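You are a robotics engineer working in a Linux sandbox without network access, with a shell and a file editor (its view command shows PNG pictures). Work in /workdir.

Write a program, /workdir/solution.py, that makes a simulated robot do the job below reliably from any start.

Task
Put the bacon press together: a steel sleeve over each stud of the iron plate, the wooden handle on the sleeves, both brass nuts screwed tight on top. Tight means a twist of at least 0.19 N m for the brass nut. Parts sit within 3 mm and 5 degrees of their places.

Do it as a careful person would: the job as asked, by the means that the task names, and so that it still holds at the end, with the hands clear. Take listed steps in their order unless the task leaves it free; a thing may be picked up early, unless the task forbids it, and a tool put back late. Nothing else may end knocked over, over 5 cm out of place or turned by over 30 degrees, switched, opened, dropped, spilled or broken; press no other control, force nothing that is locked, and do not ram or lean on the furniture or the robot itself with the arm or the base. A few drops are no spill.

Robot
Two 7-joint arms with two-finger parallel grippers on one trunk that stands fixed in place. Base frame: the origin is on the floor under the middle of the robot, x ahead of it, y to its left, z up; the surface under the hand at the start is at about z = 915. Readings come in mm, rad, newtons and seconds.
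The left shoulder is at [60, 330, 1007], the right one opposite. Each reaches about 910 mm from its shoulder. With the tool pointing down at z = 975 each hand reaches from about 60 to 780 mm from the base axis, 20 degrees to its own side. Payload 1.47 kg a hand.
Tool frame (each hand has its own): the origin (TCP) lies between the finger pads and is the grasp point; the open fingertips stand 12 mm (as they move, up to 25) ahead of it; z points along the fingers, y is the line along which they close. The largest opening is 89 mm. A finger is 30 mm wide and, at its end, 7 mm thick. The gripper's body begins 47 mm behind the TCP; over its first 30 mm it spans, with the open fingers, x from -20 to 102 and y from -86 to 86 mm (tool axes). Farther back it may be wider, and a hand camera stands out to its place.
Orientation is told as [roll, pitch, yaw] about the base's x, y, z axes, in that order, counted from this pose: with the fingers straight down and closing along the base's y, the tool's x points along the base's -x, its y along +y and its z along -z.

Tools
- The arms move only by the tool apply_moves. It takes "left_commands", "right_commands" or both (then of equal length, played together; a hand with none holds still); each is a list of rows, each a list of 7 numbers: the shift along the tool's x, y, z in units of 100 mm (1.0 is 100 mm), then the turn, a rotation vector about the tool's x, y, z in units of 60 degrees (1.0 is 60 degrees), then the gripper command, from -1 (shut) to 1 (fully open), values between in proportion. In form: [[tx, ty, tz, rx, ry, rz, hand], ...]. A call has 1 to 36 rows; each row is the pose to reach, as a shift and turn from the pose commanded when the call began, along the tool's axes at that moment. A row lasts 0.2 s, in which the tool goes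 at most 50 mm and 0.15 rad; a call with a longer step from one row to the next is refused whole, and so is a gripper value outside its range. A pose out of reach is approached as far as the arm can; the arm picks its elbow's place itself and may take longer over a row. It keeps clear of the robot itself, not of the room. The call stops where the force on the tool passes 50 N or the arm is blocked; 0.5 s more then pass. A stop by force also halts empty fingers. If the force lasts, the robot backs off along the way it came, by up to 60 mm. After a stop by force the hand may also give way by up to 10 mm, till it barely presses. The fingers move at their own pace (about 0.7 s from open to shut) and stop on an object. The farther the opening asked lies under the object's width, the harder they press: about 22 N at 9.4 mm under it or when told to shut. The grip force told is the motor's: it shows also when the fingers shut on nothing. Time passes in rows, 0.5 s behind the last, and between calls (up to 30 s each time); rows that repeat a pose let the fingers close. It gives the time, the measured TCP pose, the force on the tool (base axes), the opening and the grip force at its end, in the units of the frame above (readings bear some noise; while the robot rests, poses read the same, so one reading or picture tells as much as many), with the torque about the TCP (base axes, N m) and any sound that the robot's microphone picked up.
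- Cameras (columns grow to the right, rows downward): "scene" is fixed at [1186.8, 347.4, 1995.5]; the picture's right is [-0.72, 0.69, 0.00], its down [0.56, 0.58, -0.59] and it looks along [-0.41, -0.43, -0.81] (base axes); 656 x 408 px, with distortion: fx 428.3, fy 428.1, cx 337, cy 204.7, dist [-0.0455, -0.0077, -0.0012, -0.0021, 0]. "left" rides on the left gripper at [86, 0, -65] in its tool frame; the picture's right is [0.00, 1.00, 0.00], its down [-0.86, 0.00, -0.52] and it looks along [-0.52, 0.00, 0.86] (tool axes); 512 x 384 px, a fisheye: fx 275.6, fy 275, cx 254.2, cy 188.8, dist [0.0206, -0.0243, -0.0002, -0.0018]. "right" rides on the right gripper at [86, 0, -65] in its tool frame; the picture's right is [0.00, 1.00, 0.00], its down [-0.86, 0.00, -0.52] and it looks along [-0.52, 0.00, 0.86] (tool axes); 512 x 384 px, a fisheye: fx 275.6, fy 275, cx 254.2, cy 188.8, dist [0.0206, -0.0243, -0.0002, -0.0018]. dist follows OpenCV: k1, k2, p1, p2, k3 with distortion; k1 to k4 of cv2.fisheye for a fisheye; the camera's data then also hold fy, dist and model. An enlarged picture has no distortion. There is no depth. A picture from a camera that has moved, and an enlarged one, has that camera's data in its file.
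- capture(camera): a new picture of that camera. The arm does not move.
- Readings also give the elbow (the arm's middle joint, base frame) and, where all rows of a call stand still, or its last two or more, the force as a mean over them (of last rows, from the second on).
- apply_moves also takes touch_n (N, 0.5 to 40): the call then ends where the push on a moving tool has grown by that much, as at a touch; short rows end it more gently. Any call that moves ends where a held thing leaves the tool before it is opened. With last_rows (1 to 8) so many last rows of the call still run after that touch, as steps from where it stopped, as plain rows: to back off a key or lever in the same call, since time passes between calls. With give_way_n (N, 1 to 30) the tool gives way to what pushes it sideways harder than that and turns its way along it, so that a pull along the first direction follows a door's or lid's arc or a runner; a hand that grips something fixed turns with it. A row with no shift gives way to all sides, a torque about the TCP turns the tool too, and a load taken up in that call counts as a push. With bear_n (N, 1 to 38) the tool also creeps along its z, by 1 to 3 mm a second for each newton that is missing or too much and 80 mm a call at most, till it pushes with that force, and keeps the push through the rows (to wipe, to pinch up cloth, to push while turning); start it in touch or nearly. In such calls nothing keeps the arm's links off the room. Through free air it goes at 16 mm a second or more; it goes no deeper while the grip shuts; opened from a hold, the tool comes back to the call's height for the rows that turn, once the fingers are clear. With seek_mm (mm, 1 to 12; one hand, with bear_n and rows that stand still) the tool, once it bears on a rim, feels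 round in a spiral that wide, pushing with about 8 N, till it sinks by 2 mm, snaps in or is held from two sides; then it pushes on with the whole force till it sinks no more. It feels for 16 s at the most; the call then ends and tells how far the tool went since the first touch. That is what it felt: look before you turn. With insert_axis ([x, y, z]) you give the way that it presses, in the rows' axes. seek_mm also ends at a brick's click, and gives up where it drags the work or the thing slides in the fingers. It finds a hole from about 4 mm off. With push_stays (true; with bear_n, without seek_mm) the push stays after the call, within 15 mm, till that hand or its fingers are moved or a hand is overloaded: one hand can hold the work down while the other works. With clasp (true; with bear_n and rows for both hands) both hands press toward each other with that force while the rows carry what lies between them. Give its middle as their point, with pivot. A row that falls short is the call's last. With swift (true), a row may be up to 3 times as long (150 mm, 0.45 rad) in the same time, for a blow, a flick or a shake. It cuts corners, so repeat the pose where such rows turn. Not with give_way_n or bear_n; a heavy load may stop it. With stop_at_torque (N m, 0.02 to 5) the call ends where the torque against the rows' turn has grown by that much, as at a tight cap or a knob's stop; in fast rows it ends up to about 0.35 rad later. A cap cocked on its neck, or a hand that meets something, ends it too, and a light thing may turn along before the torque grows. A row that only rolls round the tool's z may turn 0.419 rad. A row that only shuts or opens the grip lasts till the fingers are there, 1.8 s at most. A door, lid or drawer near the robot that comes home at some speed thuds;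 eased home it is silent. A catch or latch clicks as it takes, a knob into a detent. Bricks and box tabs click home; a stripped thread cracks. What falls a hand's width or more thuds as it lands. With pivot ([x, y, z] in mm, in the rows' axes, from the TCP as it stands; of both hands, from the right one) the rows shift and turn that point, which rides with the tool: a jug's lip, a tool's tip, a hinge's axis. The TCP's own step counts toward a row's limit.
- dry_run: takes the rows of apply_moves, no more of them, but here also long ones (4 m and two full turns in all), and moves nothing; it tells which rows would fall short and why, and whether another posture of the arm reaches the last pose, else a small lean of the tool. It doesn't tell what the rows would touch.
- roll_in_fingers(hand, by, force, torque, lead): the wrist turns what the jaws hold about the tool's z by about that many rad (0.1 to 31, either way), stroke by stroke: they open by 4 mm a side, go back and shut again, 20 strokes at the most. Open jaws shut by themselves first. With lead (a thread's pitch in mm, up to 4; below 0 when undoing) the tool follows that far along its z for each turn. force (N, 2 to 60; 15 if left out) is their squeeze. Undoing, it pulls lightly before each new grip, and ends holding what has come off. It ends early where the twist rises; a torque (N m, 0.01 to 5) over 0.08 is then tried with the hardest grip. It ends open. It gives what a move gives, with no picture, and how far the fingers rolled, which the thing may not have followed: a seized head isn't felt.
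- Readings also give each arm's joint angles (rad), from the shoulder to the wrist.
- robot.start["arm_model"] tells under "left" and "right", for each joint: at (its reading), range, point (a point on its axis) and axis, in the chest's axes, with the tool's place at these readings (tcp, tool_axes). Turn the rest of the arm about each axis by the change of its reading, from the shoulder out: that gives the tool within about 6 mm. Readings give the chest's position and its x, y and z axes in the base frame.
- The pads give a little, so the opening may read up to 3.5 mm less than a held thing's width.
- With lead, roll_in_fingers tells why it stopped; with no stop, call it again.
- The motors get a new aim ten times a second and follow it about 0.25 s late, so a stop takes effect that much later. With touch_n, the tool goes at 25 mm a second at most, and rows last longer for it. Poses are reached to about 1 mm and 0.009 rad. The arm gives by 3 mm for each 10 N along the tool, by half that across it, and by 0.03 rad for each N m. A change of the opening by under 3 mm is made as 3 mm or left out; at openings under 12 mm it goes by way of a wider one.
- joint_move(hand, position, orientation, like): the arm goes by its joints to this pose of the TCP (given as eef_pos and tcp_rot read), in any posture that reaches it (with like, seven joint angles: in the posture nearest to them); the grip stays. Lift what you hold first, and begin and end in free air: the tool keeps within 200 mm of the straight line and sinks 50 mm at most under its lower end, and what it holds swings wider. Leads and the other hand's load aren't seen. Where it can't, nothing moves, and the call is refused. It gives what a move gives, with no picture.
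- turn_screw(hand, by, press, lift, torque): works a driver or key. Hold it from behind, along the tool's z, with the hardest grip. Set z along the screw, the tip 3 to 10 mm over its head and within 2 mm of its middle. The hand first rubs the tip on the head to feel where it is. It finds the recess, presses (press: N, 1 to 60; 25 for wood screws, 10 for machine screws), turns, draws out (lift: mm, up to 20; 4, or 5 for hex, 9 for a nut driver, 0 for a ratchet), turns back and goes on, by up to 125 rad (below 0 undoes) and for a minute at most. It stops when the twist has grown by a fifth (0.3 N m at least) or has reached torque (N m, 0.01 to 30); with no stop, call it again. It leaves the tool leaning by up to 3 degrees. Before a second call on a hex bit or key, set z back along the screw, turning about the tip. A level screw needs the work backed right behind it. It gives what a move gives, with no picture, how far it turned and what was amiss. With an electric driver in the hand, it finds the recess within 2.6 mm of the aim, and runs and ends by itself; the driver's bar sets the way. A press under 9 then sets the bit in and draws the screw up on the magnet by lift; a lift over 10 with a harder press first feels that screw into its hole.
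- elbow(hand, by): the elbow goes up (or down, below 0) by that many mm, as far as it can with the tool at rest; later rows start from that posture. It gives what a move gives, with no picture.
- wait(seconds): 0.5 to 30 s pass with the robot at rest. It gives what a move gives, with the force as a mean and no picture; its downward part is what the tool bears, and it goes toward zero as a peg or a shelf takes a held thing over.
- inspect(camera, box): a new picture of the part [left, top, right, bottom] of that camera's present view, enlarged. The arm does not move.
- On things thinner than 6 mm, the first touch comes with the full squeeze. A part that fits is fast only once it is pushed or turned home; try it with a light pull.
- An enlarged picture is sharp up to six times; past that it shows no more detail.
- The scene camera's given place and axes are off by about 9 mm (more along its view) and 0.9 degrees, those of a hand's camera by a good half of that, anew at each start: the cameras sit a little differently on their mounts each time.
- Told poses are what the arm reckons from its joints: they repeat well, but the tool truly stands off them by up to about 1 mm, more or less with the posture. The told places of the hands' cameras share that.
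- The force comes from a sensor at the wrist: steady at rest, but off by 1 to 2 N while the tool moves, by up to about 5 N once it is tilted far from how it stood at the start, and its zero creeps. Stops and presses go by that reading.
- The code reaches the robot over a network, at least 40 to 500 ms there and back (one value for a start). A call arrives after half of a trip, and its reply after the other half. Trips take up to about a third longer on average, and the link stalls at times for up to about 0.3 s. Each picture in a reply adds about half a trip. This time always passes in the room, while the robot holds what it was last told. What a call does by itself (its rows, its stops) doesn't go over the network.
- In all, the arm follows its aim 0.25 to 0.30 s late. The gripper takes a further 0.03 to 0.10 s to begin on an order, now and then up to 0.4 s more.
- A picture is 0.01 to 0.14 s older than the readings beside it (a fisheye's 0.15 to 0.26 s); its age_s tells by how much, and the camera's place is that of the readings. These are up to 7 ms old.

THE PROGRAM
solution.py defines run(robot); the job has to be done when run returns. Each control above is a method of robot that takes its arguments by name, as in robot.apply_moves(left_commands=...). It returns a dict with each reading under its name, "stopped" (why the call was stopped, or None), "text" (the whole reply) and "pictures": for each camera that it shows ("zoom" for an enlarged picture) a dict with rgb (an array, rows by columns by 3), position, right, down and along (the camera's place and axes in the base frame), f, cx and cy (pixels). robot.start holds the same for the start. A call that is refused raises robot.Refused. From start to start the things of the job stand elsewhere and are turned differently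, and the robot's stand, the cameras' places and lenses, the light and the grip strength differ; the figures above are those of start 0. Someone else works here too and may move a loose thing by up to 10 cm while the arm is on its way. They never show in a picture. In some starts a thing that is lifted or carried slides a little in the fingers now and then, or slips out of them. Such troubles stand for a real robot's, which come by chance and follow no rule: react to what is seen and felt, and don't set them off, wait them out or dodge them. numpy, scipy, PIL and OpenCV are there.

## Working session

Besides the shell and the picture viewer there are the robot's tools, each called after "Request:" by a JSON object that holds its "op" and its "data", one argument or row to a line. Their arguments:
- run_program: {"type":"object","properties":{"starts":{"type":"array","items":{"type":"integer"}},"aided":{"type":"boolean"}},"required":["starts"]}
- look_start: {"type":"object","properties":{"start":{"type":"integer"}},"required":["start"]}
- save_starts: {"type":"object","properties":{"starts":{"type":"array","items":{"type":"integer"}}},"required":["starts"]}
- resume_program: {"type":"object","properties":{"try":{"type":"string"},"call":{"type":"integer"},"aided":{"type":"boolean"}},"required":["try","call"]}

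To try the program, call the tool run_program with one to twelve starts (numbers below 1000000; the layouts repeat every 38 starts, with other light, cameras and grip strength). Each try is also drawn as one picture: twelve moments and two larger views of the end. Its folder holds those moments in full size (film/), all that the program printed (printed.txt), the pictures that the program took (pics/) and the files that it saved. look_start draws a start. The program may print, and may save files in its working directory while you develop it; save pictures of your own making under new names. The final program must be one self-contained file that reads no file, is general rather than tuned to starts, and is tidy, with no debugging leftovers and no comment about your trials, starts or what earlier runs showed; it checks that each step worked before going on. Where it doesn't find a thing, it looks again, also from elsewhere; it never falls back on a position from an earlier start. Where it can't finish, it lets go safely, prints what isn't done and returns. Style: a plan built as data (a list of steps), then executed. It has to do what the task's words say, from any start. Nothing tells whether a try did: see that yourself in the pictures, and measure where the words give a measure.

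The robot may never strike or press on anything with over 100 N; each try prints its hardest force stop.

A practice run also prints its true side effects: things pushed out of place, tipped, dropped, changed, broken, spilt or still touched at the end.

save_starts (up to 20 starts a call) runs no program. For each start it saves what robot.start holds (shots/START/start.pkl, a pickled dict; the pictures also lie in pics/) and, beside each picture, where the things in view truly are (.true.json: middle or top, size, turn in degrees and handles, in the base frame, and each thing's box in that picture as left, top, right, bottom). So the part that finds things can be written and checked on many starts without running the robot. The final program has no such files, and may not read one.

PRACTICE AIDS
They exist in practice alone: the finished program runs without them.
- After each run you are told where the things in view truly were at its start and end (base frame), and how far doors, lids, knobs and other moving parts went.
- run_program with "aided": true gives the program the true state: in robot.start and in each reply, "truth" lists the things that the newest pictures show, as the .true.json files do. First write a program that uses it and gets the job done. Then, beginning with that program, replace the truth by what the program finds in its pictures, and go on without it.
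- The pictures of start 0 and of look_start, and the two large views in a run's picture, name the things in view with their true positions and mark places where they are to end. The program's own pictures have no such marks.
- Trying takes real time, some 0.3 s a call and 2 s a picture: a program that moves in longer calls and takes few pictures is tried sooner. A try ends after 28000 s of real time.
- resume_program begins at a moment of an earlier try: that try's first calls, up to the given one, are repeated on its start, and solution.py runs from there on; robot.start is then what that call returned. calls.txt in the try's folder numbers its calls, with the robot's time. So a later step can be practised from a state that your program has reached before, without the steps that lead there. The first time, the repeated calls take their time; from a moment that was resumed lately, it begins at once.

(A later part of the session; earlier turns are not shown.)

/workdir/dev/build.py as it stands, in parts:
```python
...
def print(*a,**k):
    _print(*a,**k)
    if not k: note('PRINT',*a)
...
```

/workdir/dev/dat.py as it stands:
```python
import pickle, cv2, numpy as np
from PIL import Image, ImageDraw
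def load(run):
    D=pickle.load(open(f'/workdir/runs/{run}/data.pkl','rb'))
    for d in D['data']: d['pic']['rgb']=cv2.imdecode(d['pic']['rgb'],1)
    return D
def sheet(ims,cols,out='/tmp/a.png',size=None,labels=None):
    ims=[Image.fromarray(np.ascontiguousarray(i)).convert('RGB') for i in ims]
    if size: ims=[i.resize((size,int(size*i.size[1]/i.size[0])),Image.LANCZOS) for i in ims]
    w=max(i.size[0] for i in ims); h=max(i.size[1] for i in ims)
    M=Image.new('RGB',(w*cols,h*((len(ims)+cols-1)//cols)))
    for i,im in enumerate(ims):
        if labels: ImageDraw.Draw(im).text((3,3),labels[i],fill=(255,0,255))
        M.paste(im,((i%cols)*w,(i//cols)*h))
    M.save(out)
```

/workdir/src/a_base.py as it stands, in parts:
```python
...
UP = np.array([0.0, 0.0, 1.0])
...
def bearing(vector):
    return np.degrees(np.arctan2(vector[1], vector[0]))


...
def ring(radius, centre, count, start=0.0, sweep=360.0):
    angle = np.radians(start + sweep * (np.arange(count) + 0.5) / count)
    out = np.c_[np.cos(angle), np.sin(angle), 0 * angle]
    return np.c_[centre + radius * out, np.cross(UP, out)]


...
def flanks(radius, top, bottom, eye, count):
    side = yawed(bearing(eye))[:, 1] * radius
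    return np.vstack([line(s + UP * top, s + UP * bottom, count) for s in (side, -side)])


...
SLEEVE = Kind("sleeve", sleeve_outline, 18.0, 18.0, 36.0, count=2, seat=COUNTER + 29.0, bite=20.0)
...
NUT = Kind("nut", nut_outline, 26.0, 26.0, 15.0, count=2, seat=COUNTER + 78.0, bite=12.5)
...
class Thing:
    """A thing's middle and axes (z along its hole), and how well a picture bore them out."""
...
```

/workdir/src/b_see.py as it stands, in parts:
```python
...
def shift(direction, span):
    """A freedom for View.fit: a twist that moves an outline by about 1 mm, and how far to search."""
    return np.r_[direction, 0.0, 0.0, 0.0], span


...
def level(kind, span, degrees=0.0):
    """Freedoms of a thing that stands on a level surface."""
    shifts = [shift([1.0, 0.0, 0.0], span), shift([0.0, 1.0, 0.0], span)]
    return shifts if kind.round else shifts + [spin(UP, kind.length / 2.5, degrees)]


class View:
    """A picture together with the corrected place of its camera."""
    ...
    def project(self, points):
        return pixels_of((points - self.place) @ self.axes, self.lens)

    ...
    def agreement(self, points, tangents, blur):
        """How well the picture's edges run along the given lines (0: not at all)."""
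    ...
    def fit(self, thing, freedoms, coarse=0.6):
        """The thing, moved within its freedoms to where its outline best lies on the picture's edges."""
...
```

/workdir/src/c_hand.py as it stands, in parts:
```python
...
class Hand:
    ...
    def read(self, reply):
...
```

```bash
cd /workdir && cat > dev/t17.py <<'E'
import sys,glob,os,pickle,time,json
exec(open('/workdir/src/a_base.py').read()+open('/workdir/src/b_see.py').read())
sys.path.insert(0,'/workdir/dev')
from dat import *
np.set_printoptions(precision=2,suppress=True,linewidth=200)
cal=pickle.load(open('/tmp/cal.pkl','rb'))
R=np.arange(-0.6,0.61,0.1); out={}
for run in sorted(glob.glob('/workdir/runs/01[56]*')):
    run=os.path.basename(run); D=load(run)
    for d in D['data']:
        tag=d['tag']
        if not(tag.startswith('hover') or tag.startswith('cal')) or 'handle' in tag: continue
        k=NUT if 'nut' in tag else SLEEVE
        v=View(d['pic'],cal[run,d['side']][0][:6])
        T=[t for t in d['truth'] if k.name in t['name']]
        if not T: continue
        t=min(T,key=lambda t:np.linalg.norm(v.project(np.array(t['centre'],float))-256))
        c=np.r_[t['centre'][:2],915+k.height/2]
        f=v.fit(Thing(k,c,np.eye(3)),level(k,6,2),0.6)
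        sight=(v.place-f.centre)/(v.place-f.centre)[2]
        g=v.fit(f,level(k,0.5,0.3)+[shift(sight*6,1.0)],0.3)
        c=g.centre-sight*(g.centre[2]-f.centre[2]); top=g.centre+UP*k.height/2; s2=(v.place-top)/(v.place-top)[2]; c=top-s2*(g.centre[2]-f.centre[2])-UP*k.height/2
        eye=v.place-c; b=bearing(eye)
        P={'nut outer':lambda e:ring(11.9+e,UP*7.5,44),'nut hole':lambda e:ring(3.25+e,UP*7.5,26)} if k is NUT else {
         'sl outer':lambda e:ring(8.5+e,UP*18,40),'sl outer far':lambda e:ring(8.5+e,UP*18,20,b+120,120),'sl outer near':lambda e:ring(8.5+e,UP*18,20,b-60,120),'sl 4':lambda e:ring(4+e,UP*18,20),'sl 3.35':lambda e:ring(3.35+e,UP*17.35,20),'sl flank':lambda e:flanks(9+e,16,-16,eye,10),'sl foot':lambda e:ring(9+e,UP*-17.5,14,b-80,160)}
        for n,fn in P.items():
            out.setdefault(n,[]).append([v.agreement(c+fn(e)[:,:3],fn(e)[:,3:],1.0) for e in R])
print(R)
for k,a in out.items(): print(k.ljust(14),np.mean(a,0))
E
time python dev/t17.py
```

```text
[-0.6 -0.5 -0.4 -0.3 -0.2 -0.1 -0.   0.1  0.2  0.3  0.4  0.5  0.6]
sl outer       [[-0.    0.   -0.   -0.    0.    0.   -0.    0.    0.   -0.   -0.   -0.   -0.    0.   -0.   -0.    0.    0.    0.    0.   -0.   -0.   -0.    0.    0.   -0.    0.    0.    0.    0.   -0.    0.
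   0.    0.   -0.   -0.    0.   -0.    0.    0.  ]
 [-0.    0.    0.   -0.    0.    0.    0.   -0.   -0.    0.   -0.   -0.   -0.   -0.   -0.    0.    0.    0.    0.    0.   -0.   -0.   -0.    0.    0.    0.    0.    0.    0.    0.    0.    0.
  -0.   -0.   -0.    0.    0.   -0.    0.    0.  ]
 [-0.    0.    0.    0.    0.    0.    0.    0.    0.    0.    0.   -0.   -0.   -0.   -0.    0.    0.    0.    0.    0.   -0.   -0.   -0.    0.    0.    0.    0.    0.    0.    0.    0.    0.
  -0.   -0.    0.    0.    0.   -0.    0.    0.  ]
 [ 0.    0.    0.    0.    0.    0.    0.    0.    0.    0.    0.    0.    0.   -0.   -0.    0.    0.    0.    0.01  0.    0.    0.    0.    0.    0.    0.01  0.    0.    0.    0.    0.    0.
   0.    0.    0.    0.    0.    0.    0.    0.  ]
 [ 0.01  0.01  0.01  0.01  0.01  0.01  0.01  0.    0.    0.    0.    0.   -0.   -0.   -0.    0.    0.    0.01  0.01  0.01  0.01  0.01  0.01  0.01  0.01  0.01  0.01  0.01  0.    0.   -0.   -0.
  -0.    0.    0.    0.    0.    0.    0.    0.  ]
 [ 0.01  0.01  0.01  0.01  0.01  0.01  0.01  0.01  0.    0.   -0.   -0.   -0.   -0.   -0.   -0.    0.    0.    0.01  0.01  0.01  0.01  0.01  0.02  0.02  0.02  0.01  0.01  0.   -0.   -0.   -0.01
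  -0.01 -0.   -0.    0.    0.01  0.    0.01  0.01]
 [ 0.01  0.02  0.02  0.02  0.02  0.01  0.01  0.01  0.   -0.   -0.   -0.01 -0.01 -0.01 -0.   -0.    0.    0.01  0.01  0.01  0.01  0.01  0.02  0.02  0.02  0.02  0.01  0.01  0.01 -0.   -0.01 -0.01
  -0.01 -0.01 -0.    0.    0.01  0.01  0.01  0.01]
 [ 0.01  0.02  0.02  0.02  0.02  0.02  0.01  0.01  0.   -0.   -0.   -0.01 -0.01 -0.01 -0.01 -0.    0.    0.01  0.01  0.01  0.01  0.02  0.02  0.02  0.02  0.02  0.01  0.01  0.01  0.   -0.01 -0.01
  -0.01 -0.01 -0.   -0.    0.01  0.01  0.01  0.01]
 [ 0.01  0.02  0.02  0.02  0.02  0.02  0.01  0.01  0.01  0.   -0.   -0.01 -0.01 -0.01 -0.01 -0.01  0.    0.01  0.01  0.01  0.01  0.02  0.02  0.02  0.02  0.02  0.01  0.01  0.01  0.   -0.01 -0.01
  -0.01 -0.01 -0.01 -0.    0.01  0.01  0.01  0.01]
 [ 0.01  0.01  0.02  0.02  0.02  0.01  0.01  0.01  0.01 -0.   -0.01 -0.01 -0.01 -0.01 -0.01 -0.    0.    0.    0.01  0.01  0.02  0.01  0.02  0.02  0.02  0.02  0.01  0.01  0.01 -0.   -0.01 -0.01
  -0.01 -0.01 -0.01 -0.    0.    0.    0.01  0.01]
 [ 0.01  0.02  0.01  0.01  0.01  0.01  0.01  0.    0.   -0.   -0.01 -0.01 -0.01 -0.01 -0.01 -0.01 -0.    0.    0.01  0.01  0.01  0.01  0.01  0.01  0.01  0.01  0.01  0.   -0.   -0.01 -0.01 -0.01
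  -0.01 -0.01 -0.02 -0.01 -0.   -0.    0.    0.01]
 [ 0.01  0.02  0.02  0.01  0.01  0.01  0.01  0.   -0.   -0.01 -0.01 -0.01 -0.01 -0.01 -0.01 -0.01 -0.01 -0.    0.    0.01  0.01  0.02  0.01  0.01  0.01  0.01  0.01  0.   -0.   -0.01 -0.01 -0.01
  -0.01 -0.01 -0.02 -0.01 -0.01 -0.01  0.    0.  ]
 [ 0.01  0.02  0.01  0.01  0.01  0.01  0.01 -0.   -0.   -0.01 -0.01 -0.01 -0.01 -0.02 -0.01 -0.01 -0.01 -0.01  0.    0.01  0.01  0.02  0.01  0.01  0.01  0.01  0.01  0.   -0.   -0.   -0.01 -0.01
  -0.01 -0.01 -0.01 -0.01 -0.   -0.    0.    0.  ]]
sl outer far   [[ 0.    0.01 -0.   -0.    0.   -0.01  0.01  0.01 -0.   -0.02 -0.   -0.   -0.    0.01 -0.01  0.    0.   -0.01  0.    0.02]
 [ 0.    0.01 -0.    0.    0.01 -0.01  0.02  0.02  0.   -0.    0.    0.01  0.    0.01  0.    0.01  0.01 -0.01  0.    0.01]
 [-0.01  0.    0.    0.02  0.03  0.02  0.04  0.05  0.03  0.04  0.04  0.05  0.04  0.03  0.02  0.02  0.01  0.01  0.   -0.  ]
 [-0.03 -0.01  0.02  0.05  0.07  0.09  0.11  0.15  0.15  0.15  0.15  0.15  0.14  0.11  0.1   0.06  0.03  0.02 -0.   -0.03]
 [-0.06 -0.01  0.05  0.09  0.17  0.21  0.27  0.31  0.32  0.34  0.34  0.33  0.31  0.25  0.22  0.15  0.09  0.04 -0.01 -0.08]
 [-0.13 -0.03  0.07  0.16  0.27  0.35  0.42  0.46  0.5   0.51  0.52  0.5   0.47  0.41  0.36  0.26  0.16  0.06 -0.03 -0.13]
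 [-0.17 -0.04  0.08  0.2   0.33  0.43  0.52  0.57  0.61  0.62  0.63  0.61  0.58  0.51  0.44  0.34  0.21  0.07 -0.04 -0.17]
 [-0.18 -0.04  0.09  0.23  0.37  0.49  0.57  0.62  0.66  0.68  0.68  0.66  0.63  0.57  0.49  0.39  0.24  0.09 -0.04 -0.19]
 [-0.18 -0.03  0.1   0.24  0.38  0.5   0.58  0.63  0.66  0.68  0.68  0.67  0.64  0.58  0.5   0.39  0.25  0.1  -0.04 -0.19]
 [-0.17 -0.02  0.1   0.24  0.37  0.47  0.54  0.61  0.64  0.65  0.66  0.63  0.61  0.55  0.47  0.38  0.24  0.1  -0.03 -0.18]
 [-0.17 -0.02  0.09  0.22  0.34  0.43  0.5   0.55  0.59  0.58  0.6   0.58  0.55  0.5   0.42  0.34  0.22  0.09 -0.02 -0.17]
 [-0.16 -0.02  0.08  0.19  0.29  0.38  0.43  0.49  0.51  0.51  0.54  0.52  0.49  0.44  0.37  0.29  0.2   0.08 -0.02 -0.17]
 [-0.14 -0.01  0.06  0.15  0.23  0.29  0.33  0.38  0.4   0.4   0.41  0.4   0.39  0.34  0.29  0.23  0.15  0.06 -0.04 -0.16]]
sl outer near  [[ 0.   -0.01 -0.01 -0.01  0.    0.   -0.01  0.   -0.02  0.01 -0.01 -0.02 -0.    0.01 -0.01 -0.01  0.01  0.01  0.02 -0.01]
 [ 0.    0.01 -0.01 -0.01  0.    0.01  0.   -0.    0.    0.01  0.01 -0.01  0.    0.01 -0.01 -0.    0.01  0.    0.01 -0.01]
 [-0.01  0.01 -0.01  0.    0.02  0.03  0.03  0.02  0.03  0.03  0.04  0.02  0.02  0.02  0.01  0.01  0.02  0.   -0.   -0.02]
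 [-0.03 -0.   -0.01  0.03  0.05  0.07  0.07  0.08  0.09  0.1   0.11  0.09  0.09  0.06  0.05  0.04  0.04  0.   -0.01 -0.03]
 [-0.07 -0.03 -0.    0.06  0.11  0.15  0.17  0.2   0.24  0.24  0.23  0.23  0.21  0.18  0.14  0.1   0.08  0.01 -0.03 -0.08]
 [-0.14 -0.05  0.01  0.1   0.2   0.26  0.3   0.36  0.4   0.4   0.4   0.39  0.36  0.32  0.25  0.18  0.12  0.03 -0.05 -0.16]
 [-0.18 -0.07  0.02  0.14  0.25  0.33  0.39  0.46  0.5   0.51  0.51  0.5   0.46  0.4   0.32  0.23  0.14  0.03 -0.07 -0.21]
 [-0.2  -0.08  0.03  0.15  0.27  0.36  0.43  0.49  0.53  0.55  0.55  0.54  0.51  0.44  0.36  0.25  0.15  0.03 -0.1  -0.24]
 [-0.19 -0.08  0.03  0.14  0.24  0.35  0.43  0.47  0.52  0.54  0.55  0.54  0.51  0.44  0.36  0.25  0.14  0.02 -0.12 -0.25]
 [-0.2  -0.08  0.03  0.12  0.21  0.31  0.39  0.42  0.48  0.48  0.51  0.49  0.48  0.42  0.32  0.24  0.12  0.   -0.12 -0.24]
 [-0.22 -0.1  -0.02  0.09  0.19  0.28  0.36  0.39  0.44  0.44  0.47  0.45  0.44  0.39  0.3   0.23  0.09 -0.01 -0.12 -0.23]
 [-0.25 -0.13 -0.03  0.1   0.23  0.34  0.41  0.42  0.46  0.48  0.51  0.49  0.47  0.44  0.35  0.26  0.12  0.01 -0.13 -0.25]
 [-0.26 -0.13 -0.03  0.12  0.27  0.38  0.45  0.47  0.53  0.55  0.56  0.54  0.51  0.45  0.38  0.28  0.13  0.01 -0.12 -0.25]]
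sl 4           [[-0.   -0.01 -0.02 -0.02 -0.02 -0.02 -0.03 -0.03 -0.02 -0.02  0.   -0.01 -0.01 -0.02 -0.02 -0.03 -0.02 -0.01  0.01  0.  ]
 [-0.   -0.01 -0.02 -0.02 -0.03 -0.02 -0.03 -0.03 -0.02 -0.02 -0.   -0.01 -0.01 -0.02 -0.02 -0.02 -0.01 -0.    0.01  0.  ]
 [ 0.01 -0.   -0.02 -0.02 -0.03 -0.02 -0.02 -0.02 -0.01 -0.01  0.    0.   -0.   -0.01 -0.02 -0.01  0.    0.01  0.    0.  ]
 [ 0.01  0.01 -0.01 -0.01 -0.02 -0.01 -0.01 -0.   -0.    0.    0.01  0.01  0.   -0.01 -0.01  0.    0.01  0.02  0.    0.01]
 [ 0.02  0.02  0.   -0.   -0.01 -0.01 -0.01  0.01  0.01  0.01  0.03  0.02  0.01  0.   -0.01  0.01  0.01  0.02  0.01  0.02]
 [ 0.02  0.03  0.01  0.   -0.01 -0.01 -0.01  0.01  0.02  0.02  0.03  0.03  0.02  0.02  0.    0.02 -0.    0.01  0.01  0.02]
 [ 0.02  0.04  0.02  0.01  0.   -0.   -0.    0.01  0.02  0.03  0.04  0.03  0.03  0.03  0.01  0.02 -0.    0.    0.01  0.02]
 [ 0.02  0.04  0.02  0.02  0.01  0.    0.    0.01  0.02  0.03  0.04  0.04  0.04  0.03  0.01  0.03 -0.   -0.01  0.    0.02]
 [ 0.02  0.03  0.02  0.02  0.01  0.01  0.    0.01  0.02  0.03  0.04  0.03  0.04  0.03  0.02  0.02  0.   -0.01  0.    0.01]
 [ 0.02  0.02  0.02  0.01  0.    0.    0.    0.    0.01  0.02  0.03  0.02  0.03  0.02  0.01  0.01 -0.   -0.01 -0.    0.01]
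 [ 0.01  0.02  0.01  0.   -0.   -0.    0.    0.    0.01  0.01  0.02  0.02  0.02  0.01  0.    0.   -0.   -0.01  0.    0.  ]
 [ 0.01  0.01  0.01  0.   -0.   -0.    0.    0.    0.01  0.01  0.01  0.01  0.01  0.01  0.    0.   -0.   -0.    0.   -0.  ]
 [ 0.    0.    0.   -0.   -0.   -0.    0.    0.    0.    0.    0.    0.    0.    0.    0.    0.   -0.   -0.    0.   -0.  ]]
sl 3.35        [[-0.02 -0.02 -0.02 -0.02 -0.03 -0.03 -0.03 -0.03 -0.02 -0.02 -0.01 -0.02 -0.02 -0.02 -0.03 -0.03 -0.02 -0.01  0.   -0.01]
 [-0.02 -0.02 -0.01 -0.02 -0.02 -0.02 -0.02 -0.02 -0.01 -0.01 -0.   -0.01 -0.02 -0.02 -0.02 -0.03 -0.02 -0.    0.01 -0.  ]
 [-0.01 -0.   -0.   -0.01 -0.01 -0.01 -0.   -0.    0.    0.    0.01  0.   -0.   -0.01 -0.02 -0.02 -0.02 -0.    0.01  0.  ]
 [ 0.    0.01  0.01  0.01 -0.    0.    0.    0.    0.01  0.01  0.02  0.01  0.   -0.   -0.01 -0.01 -0.01  0.    0.02  0.02]
 [ 0.01  0.02  0.02  0.01  0.    0.01  0.    0.01  0.02  0.03  0.02  0.02  0.01  0.01 -0.01 -0.01 -0.01  0.    0.01  0.02]
 [ 0.02  0.02  0.02  0.01  0.01  0.01  0.    0.01  0.02  0.03  0.03  0.03  0.02  0.01 -0.   -0.01 -0.01 -0.    0.01  0.02]
 [ 0.02  0.02  0.02  0.01  0.01  0.01 -0.01  0.01  0.02  0.03  0.03  0.03  0.02  0.01 -0.01 -0.01 -0.01 -0.01 -0.    0.02]
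 [ 0.02  0.02  0.02  0.01 -0.   -0.   -0.01  0.    0.01  0.02  0.03  0.03  0.02  0.01 -0.01 -0.01 -0.02 -0.   -0.    0.01]
 [ 0.02  0.02  0.02  0.01 -0.01 -0.01 -0.01 -0.01  0.    0.02  0.03  0.03  0.02  0.01 -0.   -0.01 -0.01  0.01  0.01  0.01]
 [ 0.02  0.02  0.01  0.   -0.01 -0.01 -0.01 -0.01  0.    0.01  0.03  0.03  0.02  0.02  0.    0.    0.01  0.02  0.02  0.02]
 [ 0.02  0.02  0.01  0.   -0.01 -0.02 -0.01 -0.01 -0.    0.01  0.02  0.02  0.02  0.02  0.01  0.01  0.01  0.02  0.02  0.02]
 [ 0.01  0.02  0.    0.   -0.01 -0.02 -0.02 -0.01 -0.01  0.    0.01  0.01  0.01  0.02  0.02  0.02  0.01  0.01  0.02  0.01]
 [ 0.01  0.02 -0.    0.   -0.01 -0.03 -0.02 -0.01 -0.01  0.01  0.02  0.01  0.01  0.01  0.02  0.02  0.    0.    0.01  0.01]]
sl flank       [[0.73 0.66 0.42 0.45 0.47 0.47 0.42 0.38 0.34 0.31 0.53 0.55 0.44 0.38 0.44 0.48 0.42 0.41 0.41 0.4 ]
 [1.07 0.73 0.45 0.52 0.53 0.53 0.49 0.44 0.38 0.34 0.82 0.62 0.48 0.47 0.5  0.51 0.47 0.47 0.45 0.43]
 [1.24 0.79 0.5  0.59 0.62 0.58 0.55 0.49 0.43 0.39 1.01 0.72 0.55 0.57 0.56 0.56 0.54 0.51 0.48 0.43]
 [1.25 0.83 0.58 0.67 0.68 0.64 0.59 0.53 0.5  0.46 1.14 0.81 0.65 0.66 0.64 0.62 0.58 0.55 0.47 0.44]
 [1.2  0.89 0.73 0.75 0.72 0.69 0.62 0.62 0.58 0.59 1.25 0.91 0.77 0.77 0.72 0.68 0.61 0.55 0.5  0.53]
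 [1.22 0.93 0.88 0.82 0.79 0.72 0.69 0.68 0.69 0.75 1.36 0.97 0.88 0.84 0.8  0.73 0.66 0.58 0.61 0.7 ]
 [1.29 0.94 0.93 0.87 0.82 0.74 0.75 0.77 0.81 0.89 1.48 0.98 0.95 0.85 0.84 0.74 0.66 0.57 0.68 0.83]
 [1.31 0.9  0.9  0.84 0.79 0.76 0.73 0.81 0.86 0.93 1.47 0.99 0.91 0.81 0.78 0.67 0.58 0.54 0.69 0.82]
 [1.18 0.82 0.73 0.72 0.71 0.67 0.68 0.74 0.81 0.85 1.35 0.87 0.77 0.69 0.61 0.53 0.43 0.44 0.6  0.69]
 [0.87 0.57 0.51 0.54 0.54 0.53 0.54 0.59 0.66 0.69 1.05 0.61 0.53 0.47 0.38 0.33 0.27 0.31 0.41 0.49]
 [0.42 0.28 0.28 0.32 0.35 0.36 0.38 0.46 0.52 0.59 0.54 0.33 0.28 0.28 0.24 0.21 0.17 0.21 0.33 0.38]
 [0.09 0.13 0.15 0.16 0.21 0.21 0.23 0.33 0.42 0.51 0.16 0.18 0.15 0.17 0.14 0.14 0.11 0.15 0.28 0.35]
 [0.   0.05 0.06 0.09 0.12 0.14 0.17 0.26 0.36 0.48 0.02 0.09 0.07 0.1  0.05 0.1  0.06 0.12 0.24 0.36]]
sl foot        [[-0.04 -0.02 -0.01 -0.01  0.01  0.02  0.03  0.02  0.02  0.01  0.01 -0.01 -0.02 -0.04]
 [-0.04 -0.01 -0.    0.    0.03  0.04  0.05  0.04  0.04  0.02  0.01 -0.01 -0.02 -0.04]
 [-0.04 -0.01  0.    0.02  0.04  0.06  0.08  0.08  0.06  0.04  0.02 -0.01 -0.02 -0.05]
 [-0.06 -0.02  0.01  0.03  0.06  0.1   0.12  0.11  0.09  0.05  0.02 -0.01 -0.03 -0.06]
 [-0.08 -0.03 -0.    0.03  0.07  0.12  0.15  0.14  0.11  0.06  0.03 -0.01 -0.04 -0.07]
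 [-0.1  -0.04 -0.    0.04  0.08  0.13  0.17  0.17  0.12  0.07  0.03 -0.01 -0.05 -0.09]
 [-0.1  -0.05 -0.01  0.04  0.07  0.13  0.17  0.18  0.13  0.08  0.03 -0.01 -0.05 -0.09]
 [-0.09 -0.05 -0.01  0.03  0.07  0.12  0.17  0.17  0.12  0.08  0.03 -0.01 -0.06 -0.09]
 [-0.08 -0.06 -0.02  0.02  0.06  0.11  0.15  0.15  0.11  0.07  0.03 -0.02 -0.07 -0.08]
 [-0.07 -0.06 -0.03  0.02  0.06  0.1   0.14  0.14  0.1   0.06  0.02 -0.03 -0.07 -0.08]
 [-0.08 -0.07 -0.03  0.01  0.06  0.11  0.14  0.14  0.1   0.06  0.02 -0.03 -0.07 -0.08]
 [-0.08 -0.07 -0.03  0.01  0.06  0.11  0.14  0.14  0.1   0.06  0.02 -0.03 -0.07 -0.08]
 [-0.08 -0.06 -0.03  0.01  0.06  0.1   0.13  0.13  0.09  0.06  0.01 -0.03 -0.06 -0.08]]
nut outer      [[ 0.   -0.    0.    0.    0.    0.    0.    0.   -0.    0.    0.   -0.   -0.   -0.    0.    0.    0.    0.    0.    0.   -0.    0.    0.    0.    0.   -0.    0.    0.    0.    0.    0.    0.
   0.   -0.    0.   -0.    0.    0.    0.    0.   -0.   -0.   -0.    0.  ]
 [ 0.   -0.    0.    0.    0.    0.    0.    0.   -0.    0.    0.   -0.    0.    0.    0.    0.    0.    0.    0.    0.    0.    0.    0.01  0.    0.    0.    0.01  0.01  0.    0.01  0.    0.
   0.01  0.    0.    0.    0.    0.    0.    0.   -0.    0.   -0.    0.  ]
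 [ 0.    0.    0.    0.    0.    0.    0.    0.   -0.    0.    0.   -0.    0.    0.    0.    0.    0.01  0.    0.01  0.01  0.01  0.01  0.01  0.01  0.01  0.01  0.01  0.01  0.01  0.01  0.01  0.01
   0.01  0.01  0.    0.01  0.01  0.01  0.01  0.01  0.    0.    0.    0.  ]
 [ 0.    0.    0.    0.    0.    0.    0.    0.    0.    0.    0.    0.    0.    0.    0.    0.    0.01  0.01  0.01  0.01  0.01  0.01  0.01  0.01  0.01  0.01  0.01  0.01  0.01  0.01  0.01  0.01
   0.01  0.01  0.01  0.01  0.01  0.01  0.01  0.01  0.01  0.01  0.01  0.  ]
 [ 0.    0.    0.    0.   -0.   -0.   -0.   -0.    0.   -0.    0.    0.    0.    0.    0.01  0.    0.01  0.01  0.01  0.01  0.01  0.01  0.01  0.01  0.01  0.01  0.01  0.01  0.01  0.01  0.01  0.01
   0.01  0.01  0.01  0.    0.01  0.    0.01  0.01  0.01  0.01  0.01  0.01]
 [ 0.01  0.01  0.    0.   -0.   -0.01 -0.01 -0.   -0.   -0.    0.    0.    0.01  0.    0.    0.    0.01  0.01  0.01  0.01  0.01  0.01  0.01  0.01  0.01  0.01  0.01  0.01  0.    0.    0.    0.
   0.    0.    0.01  0.    0.01  0.    0.01  0.01  0.01  0.01  0.01  0.01]
 [ 0.01  0.01  0.   -0.   -0.   -0.01 -0.01 -0.01 -0.   -0.    0.   -0.    0.    0.01  0.    0.01  0.01  0.01  0.01  0.02  0.01  0.01  0.01  0.01  0.01  0.01  0.    0.   -0.    0.    0.    0.
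   0.    0.    0.01  0.    0.01  0.    0.01  0.01  0.01  0.01  0.01  0.01]
 [ 0.01  0.01  0.   -0.   -0.   -0.01 -0.01 -0.01 -0.   -0.   -0.   -0.    0.    0.    0.    0.    0.01  0.    0.01  0.02  0.01  0.01  0.01  0.01  0.01  0.01  0.    0.   -0.    0.   -0.    0.
   0.    0.    0.01  0.    0.01  0.    0.    0.01  0.01  0.01  0.01  0.01]
 [ 0.01  0.    0.   -0.   -0.   -0.01 -0.01 -0.01 -0.   -0.   -0.   -0.    0.    0.    0.    0.    0.01  0.    0.01  0.01  0.01  0.01  0.01  0.01  0.01  0.01  0.    0.01  0.    0.    0.    0.
   0.    0.    0.01  0.    0.    0.    0.    0.01  0.01  0.01  0.01  0.01]
 [ 0.01  0.    0.   -0.   -0.   -0.01 -0.01 -0.01 -0.   -0.   -0.   -0.   -0.    0.    0.    0.    0.    0.    0.01  0.01  0.01  0.01  0.01  0.02  0.01  0.01  0.01  0.01  0.    0.01  0.    0.01
   0.    0.    0.01  0.    0.01  0.   -0.    0.01  0.    0.01  0.01  0.01]
 [ 0.    0.   -0.   -0.   -0.01 -0.02 -0.01 -0.01 -0.01 -0.   -0.01 -0.    0.    0.   -0.    0.    0.    0.01  0.01  0.01  0.01  0.01  0.01  0.02  0.01  0.01  0.01  0.01  0.    0.01  0.    0.01
   0.01  0.    0.01  0.    0.01  0.    0.    0.01  0.    0.01  0.    0.  ]
 [-0.   -0.   -0.01 -0.01 -0.01 -0.02 -0.01 -0.01 -0.01 -0.   -0.    0.    0.   -0.   -0.    0.   -0.    0.01  0.01  0.01  0.01  0.01  0.01  0.01  0.01  0.01  0.    0.01  0.    0.01  0.    0.01
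   0.01  0.    0.01  0.    0.01  0.01  0.    0.01  0.    0.    0.   -0.  ]
 [-0.01 -0.01 -0.01 -0.01 -0.01 -0.02 -0.01 -0.01 -0.01 -0.   -0.01  0.   -0.   -0.   -0.01 -0.   -0.01  0.    0.    0.    0.    0.    0.    0.01  0.    0.   -0.01 -0.   -0.    0.   -0.    0.
   0.01 -0.    0.01 -0.    0.01  0.   -0.    0.   -0.    0.   -0.   -0.  ]]
nut hole       [[-0.   -0.01 -0.01 -0.01 -0.02 -0.02 -0.01 -0.01 -0.01 -0.01 -0.   -0.   -0.    0.   -0.   -0.01 -0.01 -0.01 -0.02 -0.01 -0.01 -0.01 -0.01 -0.    0.    0.  ]
 [-0.01 -0.01 -0.01 -0.02 -0.02 -0.02 -0.01 -0.01 -0.01 -0.01  0.   -0.   -0.    0.   -0.   -0.01 -0.01 -0.02 -0.02 -0.01 -0.01 -0.01 -0.01 -0.    0.    0.  ]
 [-0.   -0.01 -0.01 -0.01 -0.01 -0.01 -0.01 -0.    0.    0.    0.01  0.    0.    0.   -0.01 -0.01 -0.01 -0.02 -0.02 -0.01 -0.01 -0.01 -0.01  0.    0.    0.  ]
 [ 0.   -0.   -0.01 -0.01 -0.01 -0.01 -0.    0.    0.01  0.01  0.01  0.01  0.01  0.   -0.   -0.01 -0.01 -0.01 -0.01 -0.01 -0.   -0.    0.    0.01  0.01  0.01]
 [ 0.01  0.   -0.   -0.   -0.    0.    0.01  0.01  0.02  0.01  0.02  0.02  0.01  0.01  0.01 -0.   -0.   -0.01 -0.    0.    0.    0.01  0.01  0.02  0.02  0.01]
 [ 0.02  0.01  0.   -0.    0.    0.01  0.01  0.02  0.02  0.02  0.03  0.02  0.02  0.02  0.01  0.   -0.   -0.    0.    0.    0.01  0.01  0.02  0.03  0.03  0.02]
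 [ 0.02  0.01  0.01  0.    0.01  0.01  0.01  0.02  0.03  0.03  0.03  0.03  0.02  0.02  0.02  0.01  0.    0.    0.    0.01  0.02  0.02  0.03  0.03  0.03  0.03]
 [ 0.03  0.02  0.01  0.01  0.01  0.01  0.02  0.02  0.03  0.04  0.04  0.03  0.03  0.03  0.02  0.01  0.01  0.01  0.01  0.01  0.02  0.03  0.03  0.04  0.03  0.03]
 [ 0.02  0.02  0.01  0.01  0.01  0.01  0.01  0.02  0.03  0.03  0.04  0.03  0.03  0.03  0.02  0.01  0.01  0.01  0.01  0.01  0.02  0.03  0.03  0.03  0.03  0.03]
 [ 0.02  0.01  0.   -0.   -0.   -0.    0.01  0.01  0.02  0.03  0.03  0.03  0.02  0.02  0.01  0.01  0.    0.    0.    0.01  0.01  0.02  0.03  0.03  0.03  0.02]
 [ 0.01  0.   -0.   -0.01 -0.   -0.    0.    0.01  0.01  0.02  0.02  0.02  0.01  0.01  0.01  0.   -0.   -0.    0.    0.    0.01  0.01  0.02  0.02  0.02  0.01]
 [ 0.   -0.   -0.   -0.   -0.   -0.    0.    0.    0.01  0.01  0.01  0.01  0.01  0.01  0.    0.   -0.   -0.    0.    0.    0.01  0.01  0.01  0.01  0.01  0.01]
 [ 0.   -0.    0.    0.   -0.   -0.    0.    0.    0.    0.    0.01  0.01  0.    0.    0.    0.    0.    0.    0.    0.    0.    0.01  0.01  0.    0.    0.  ]]
real	0m34.948s
user	0m32.652s
sys	0m0.181s
```

```bash
cd /workdir && sed -i 's/v.agreement(c+fn(e)\[:,:3\],fn(e)\[:,3:\],1.0)/v.agreement((c+fn(e)[:,:3])[None],fn(e)[None,:,3:],1.0)[0]/' dev/t17.py && python dev/t17.py | head -14 | cut -c1-140
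```

```text
[-0.6 -0.5 -0.4 -0.3 -0.2 -0.1 -0.   0.1  0.2  0.3  0.4  0.5  0.6]
sl outer       [-0.    0.02  0.07  0.25  0.67  1.22  1.65  1.84  1.82  1.7   1.63  1.67  1.59]
sl outer far   [-0.01  0.01  0.07  0.3   0.78  1.37  1.82  2.06  2.1   1.97  1.78  1.56  1.22]
sl outer near  [0.01 0.03 0.1  0.27 0.65 1.18 1.58 1.73 1.65 1.45 1.38 1.63 1.82]
sl 4           [1.2  0.98 0.75 0.67 1.01 1.5  1.87 2.05 1.98 1.61 0.96 0.35 0.09]
sl 3.35        [0.27 0.34 0.55 1.01 1.56 1.93 2.03 1.88 1.54 1.08 0.83 0.99 1.24]
sl flank       [0.53 0.62 0.7  0.77 0.85 0.96 1.03 1.02 0.9  0.66 0.43 0.27 0.18]
sl foot        [0.17 0.32 0.55 0.83 1.11 1.28 1.32 1.22 1.07 0.99 0.96 0.94 0.88]
nut outer      [0.04 0.12 0.3  0.63 1.09 1.56 1.79 1.73 1.46 1.06 0.71 0.51 0.45]
nut hole       [0.25 0.38 0.61 0.9  1.27 1.85 2.33 2.55 2.51 2.15 1.52 0.91 0.47]
```

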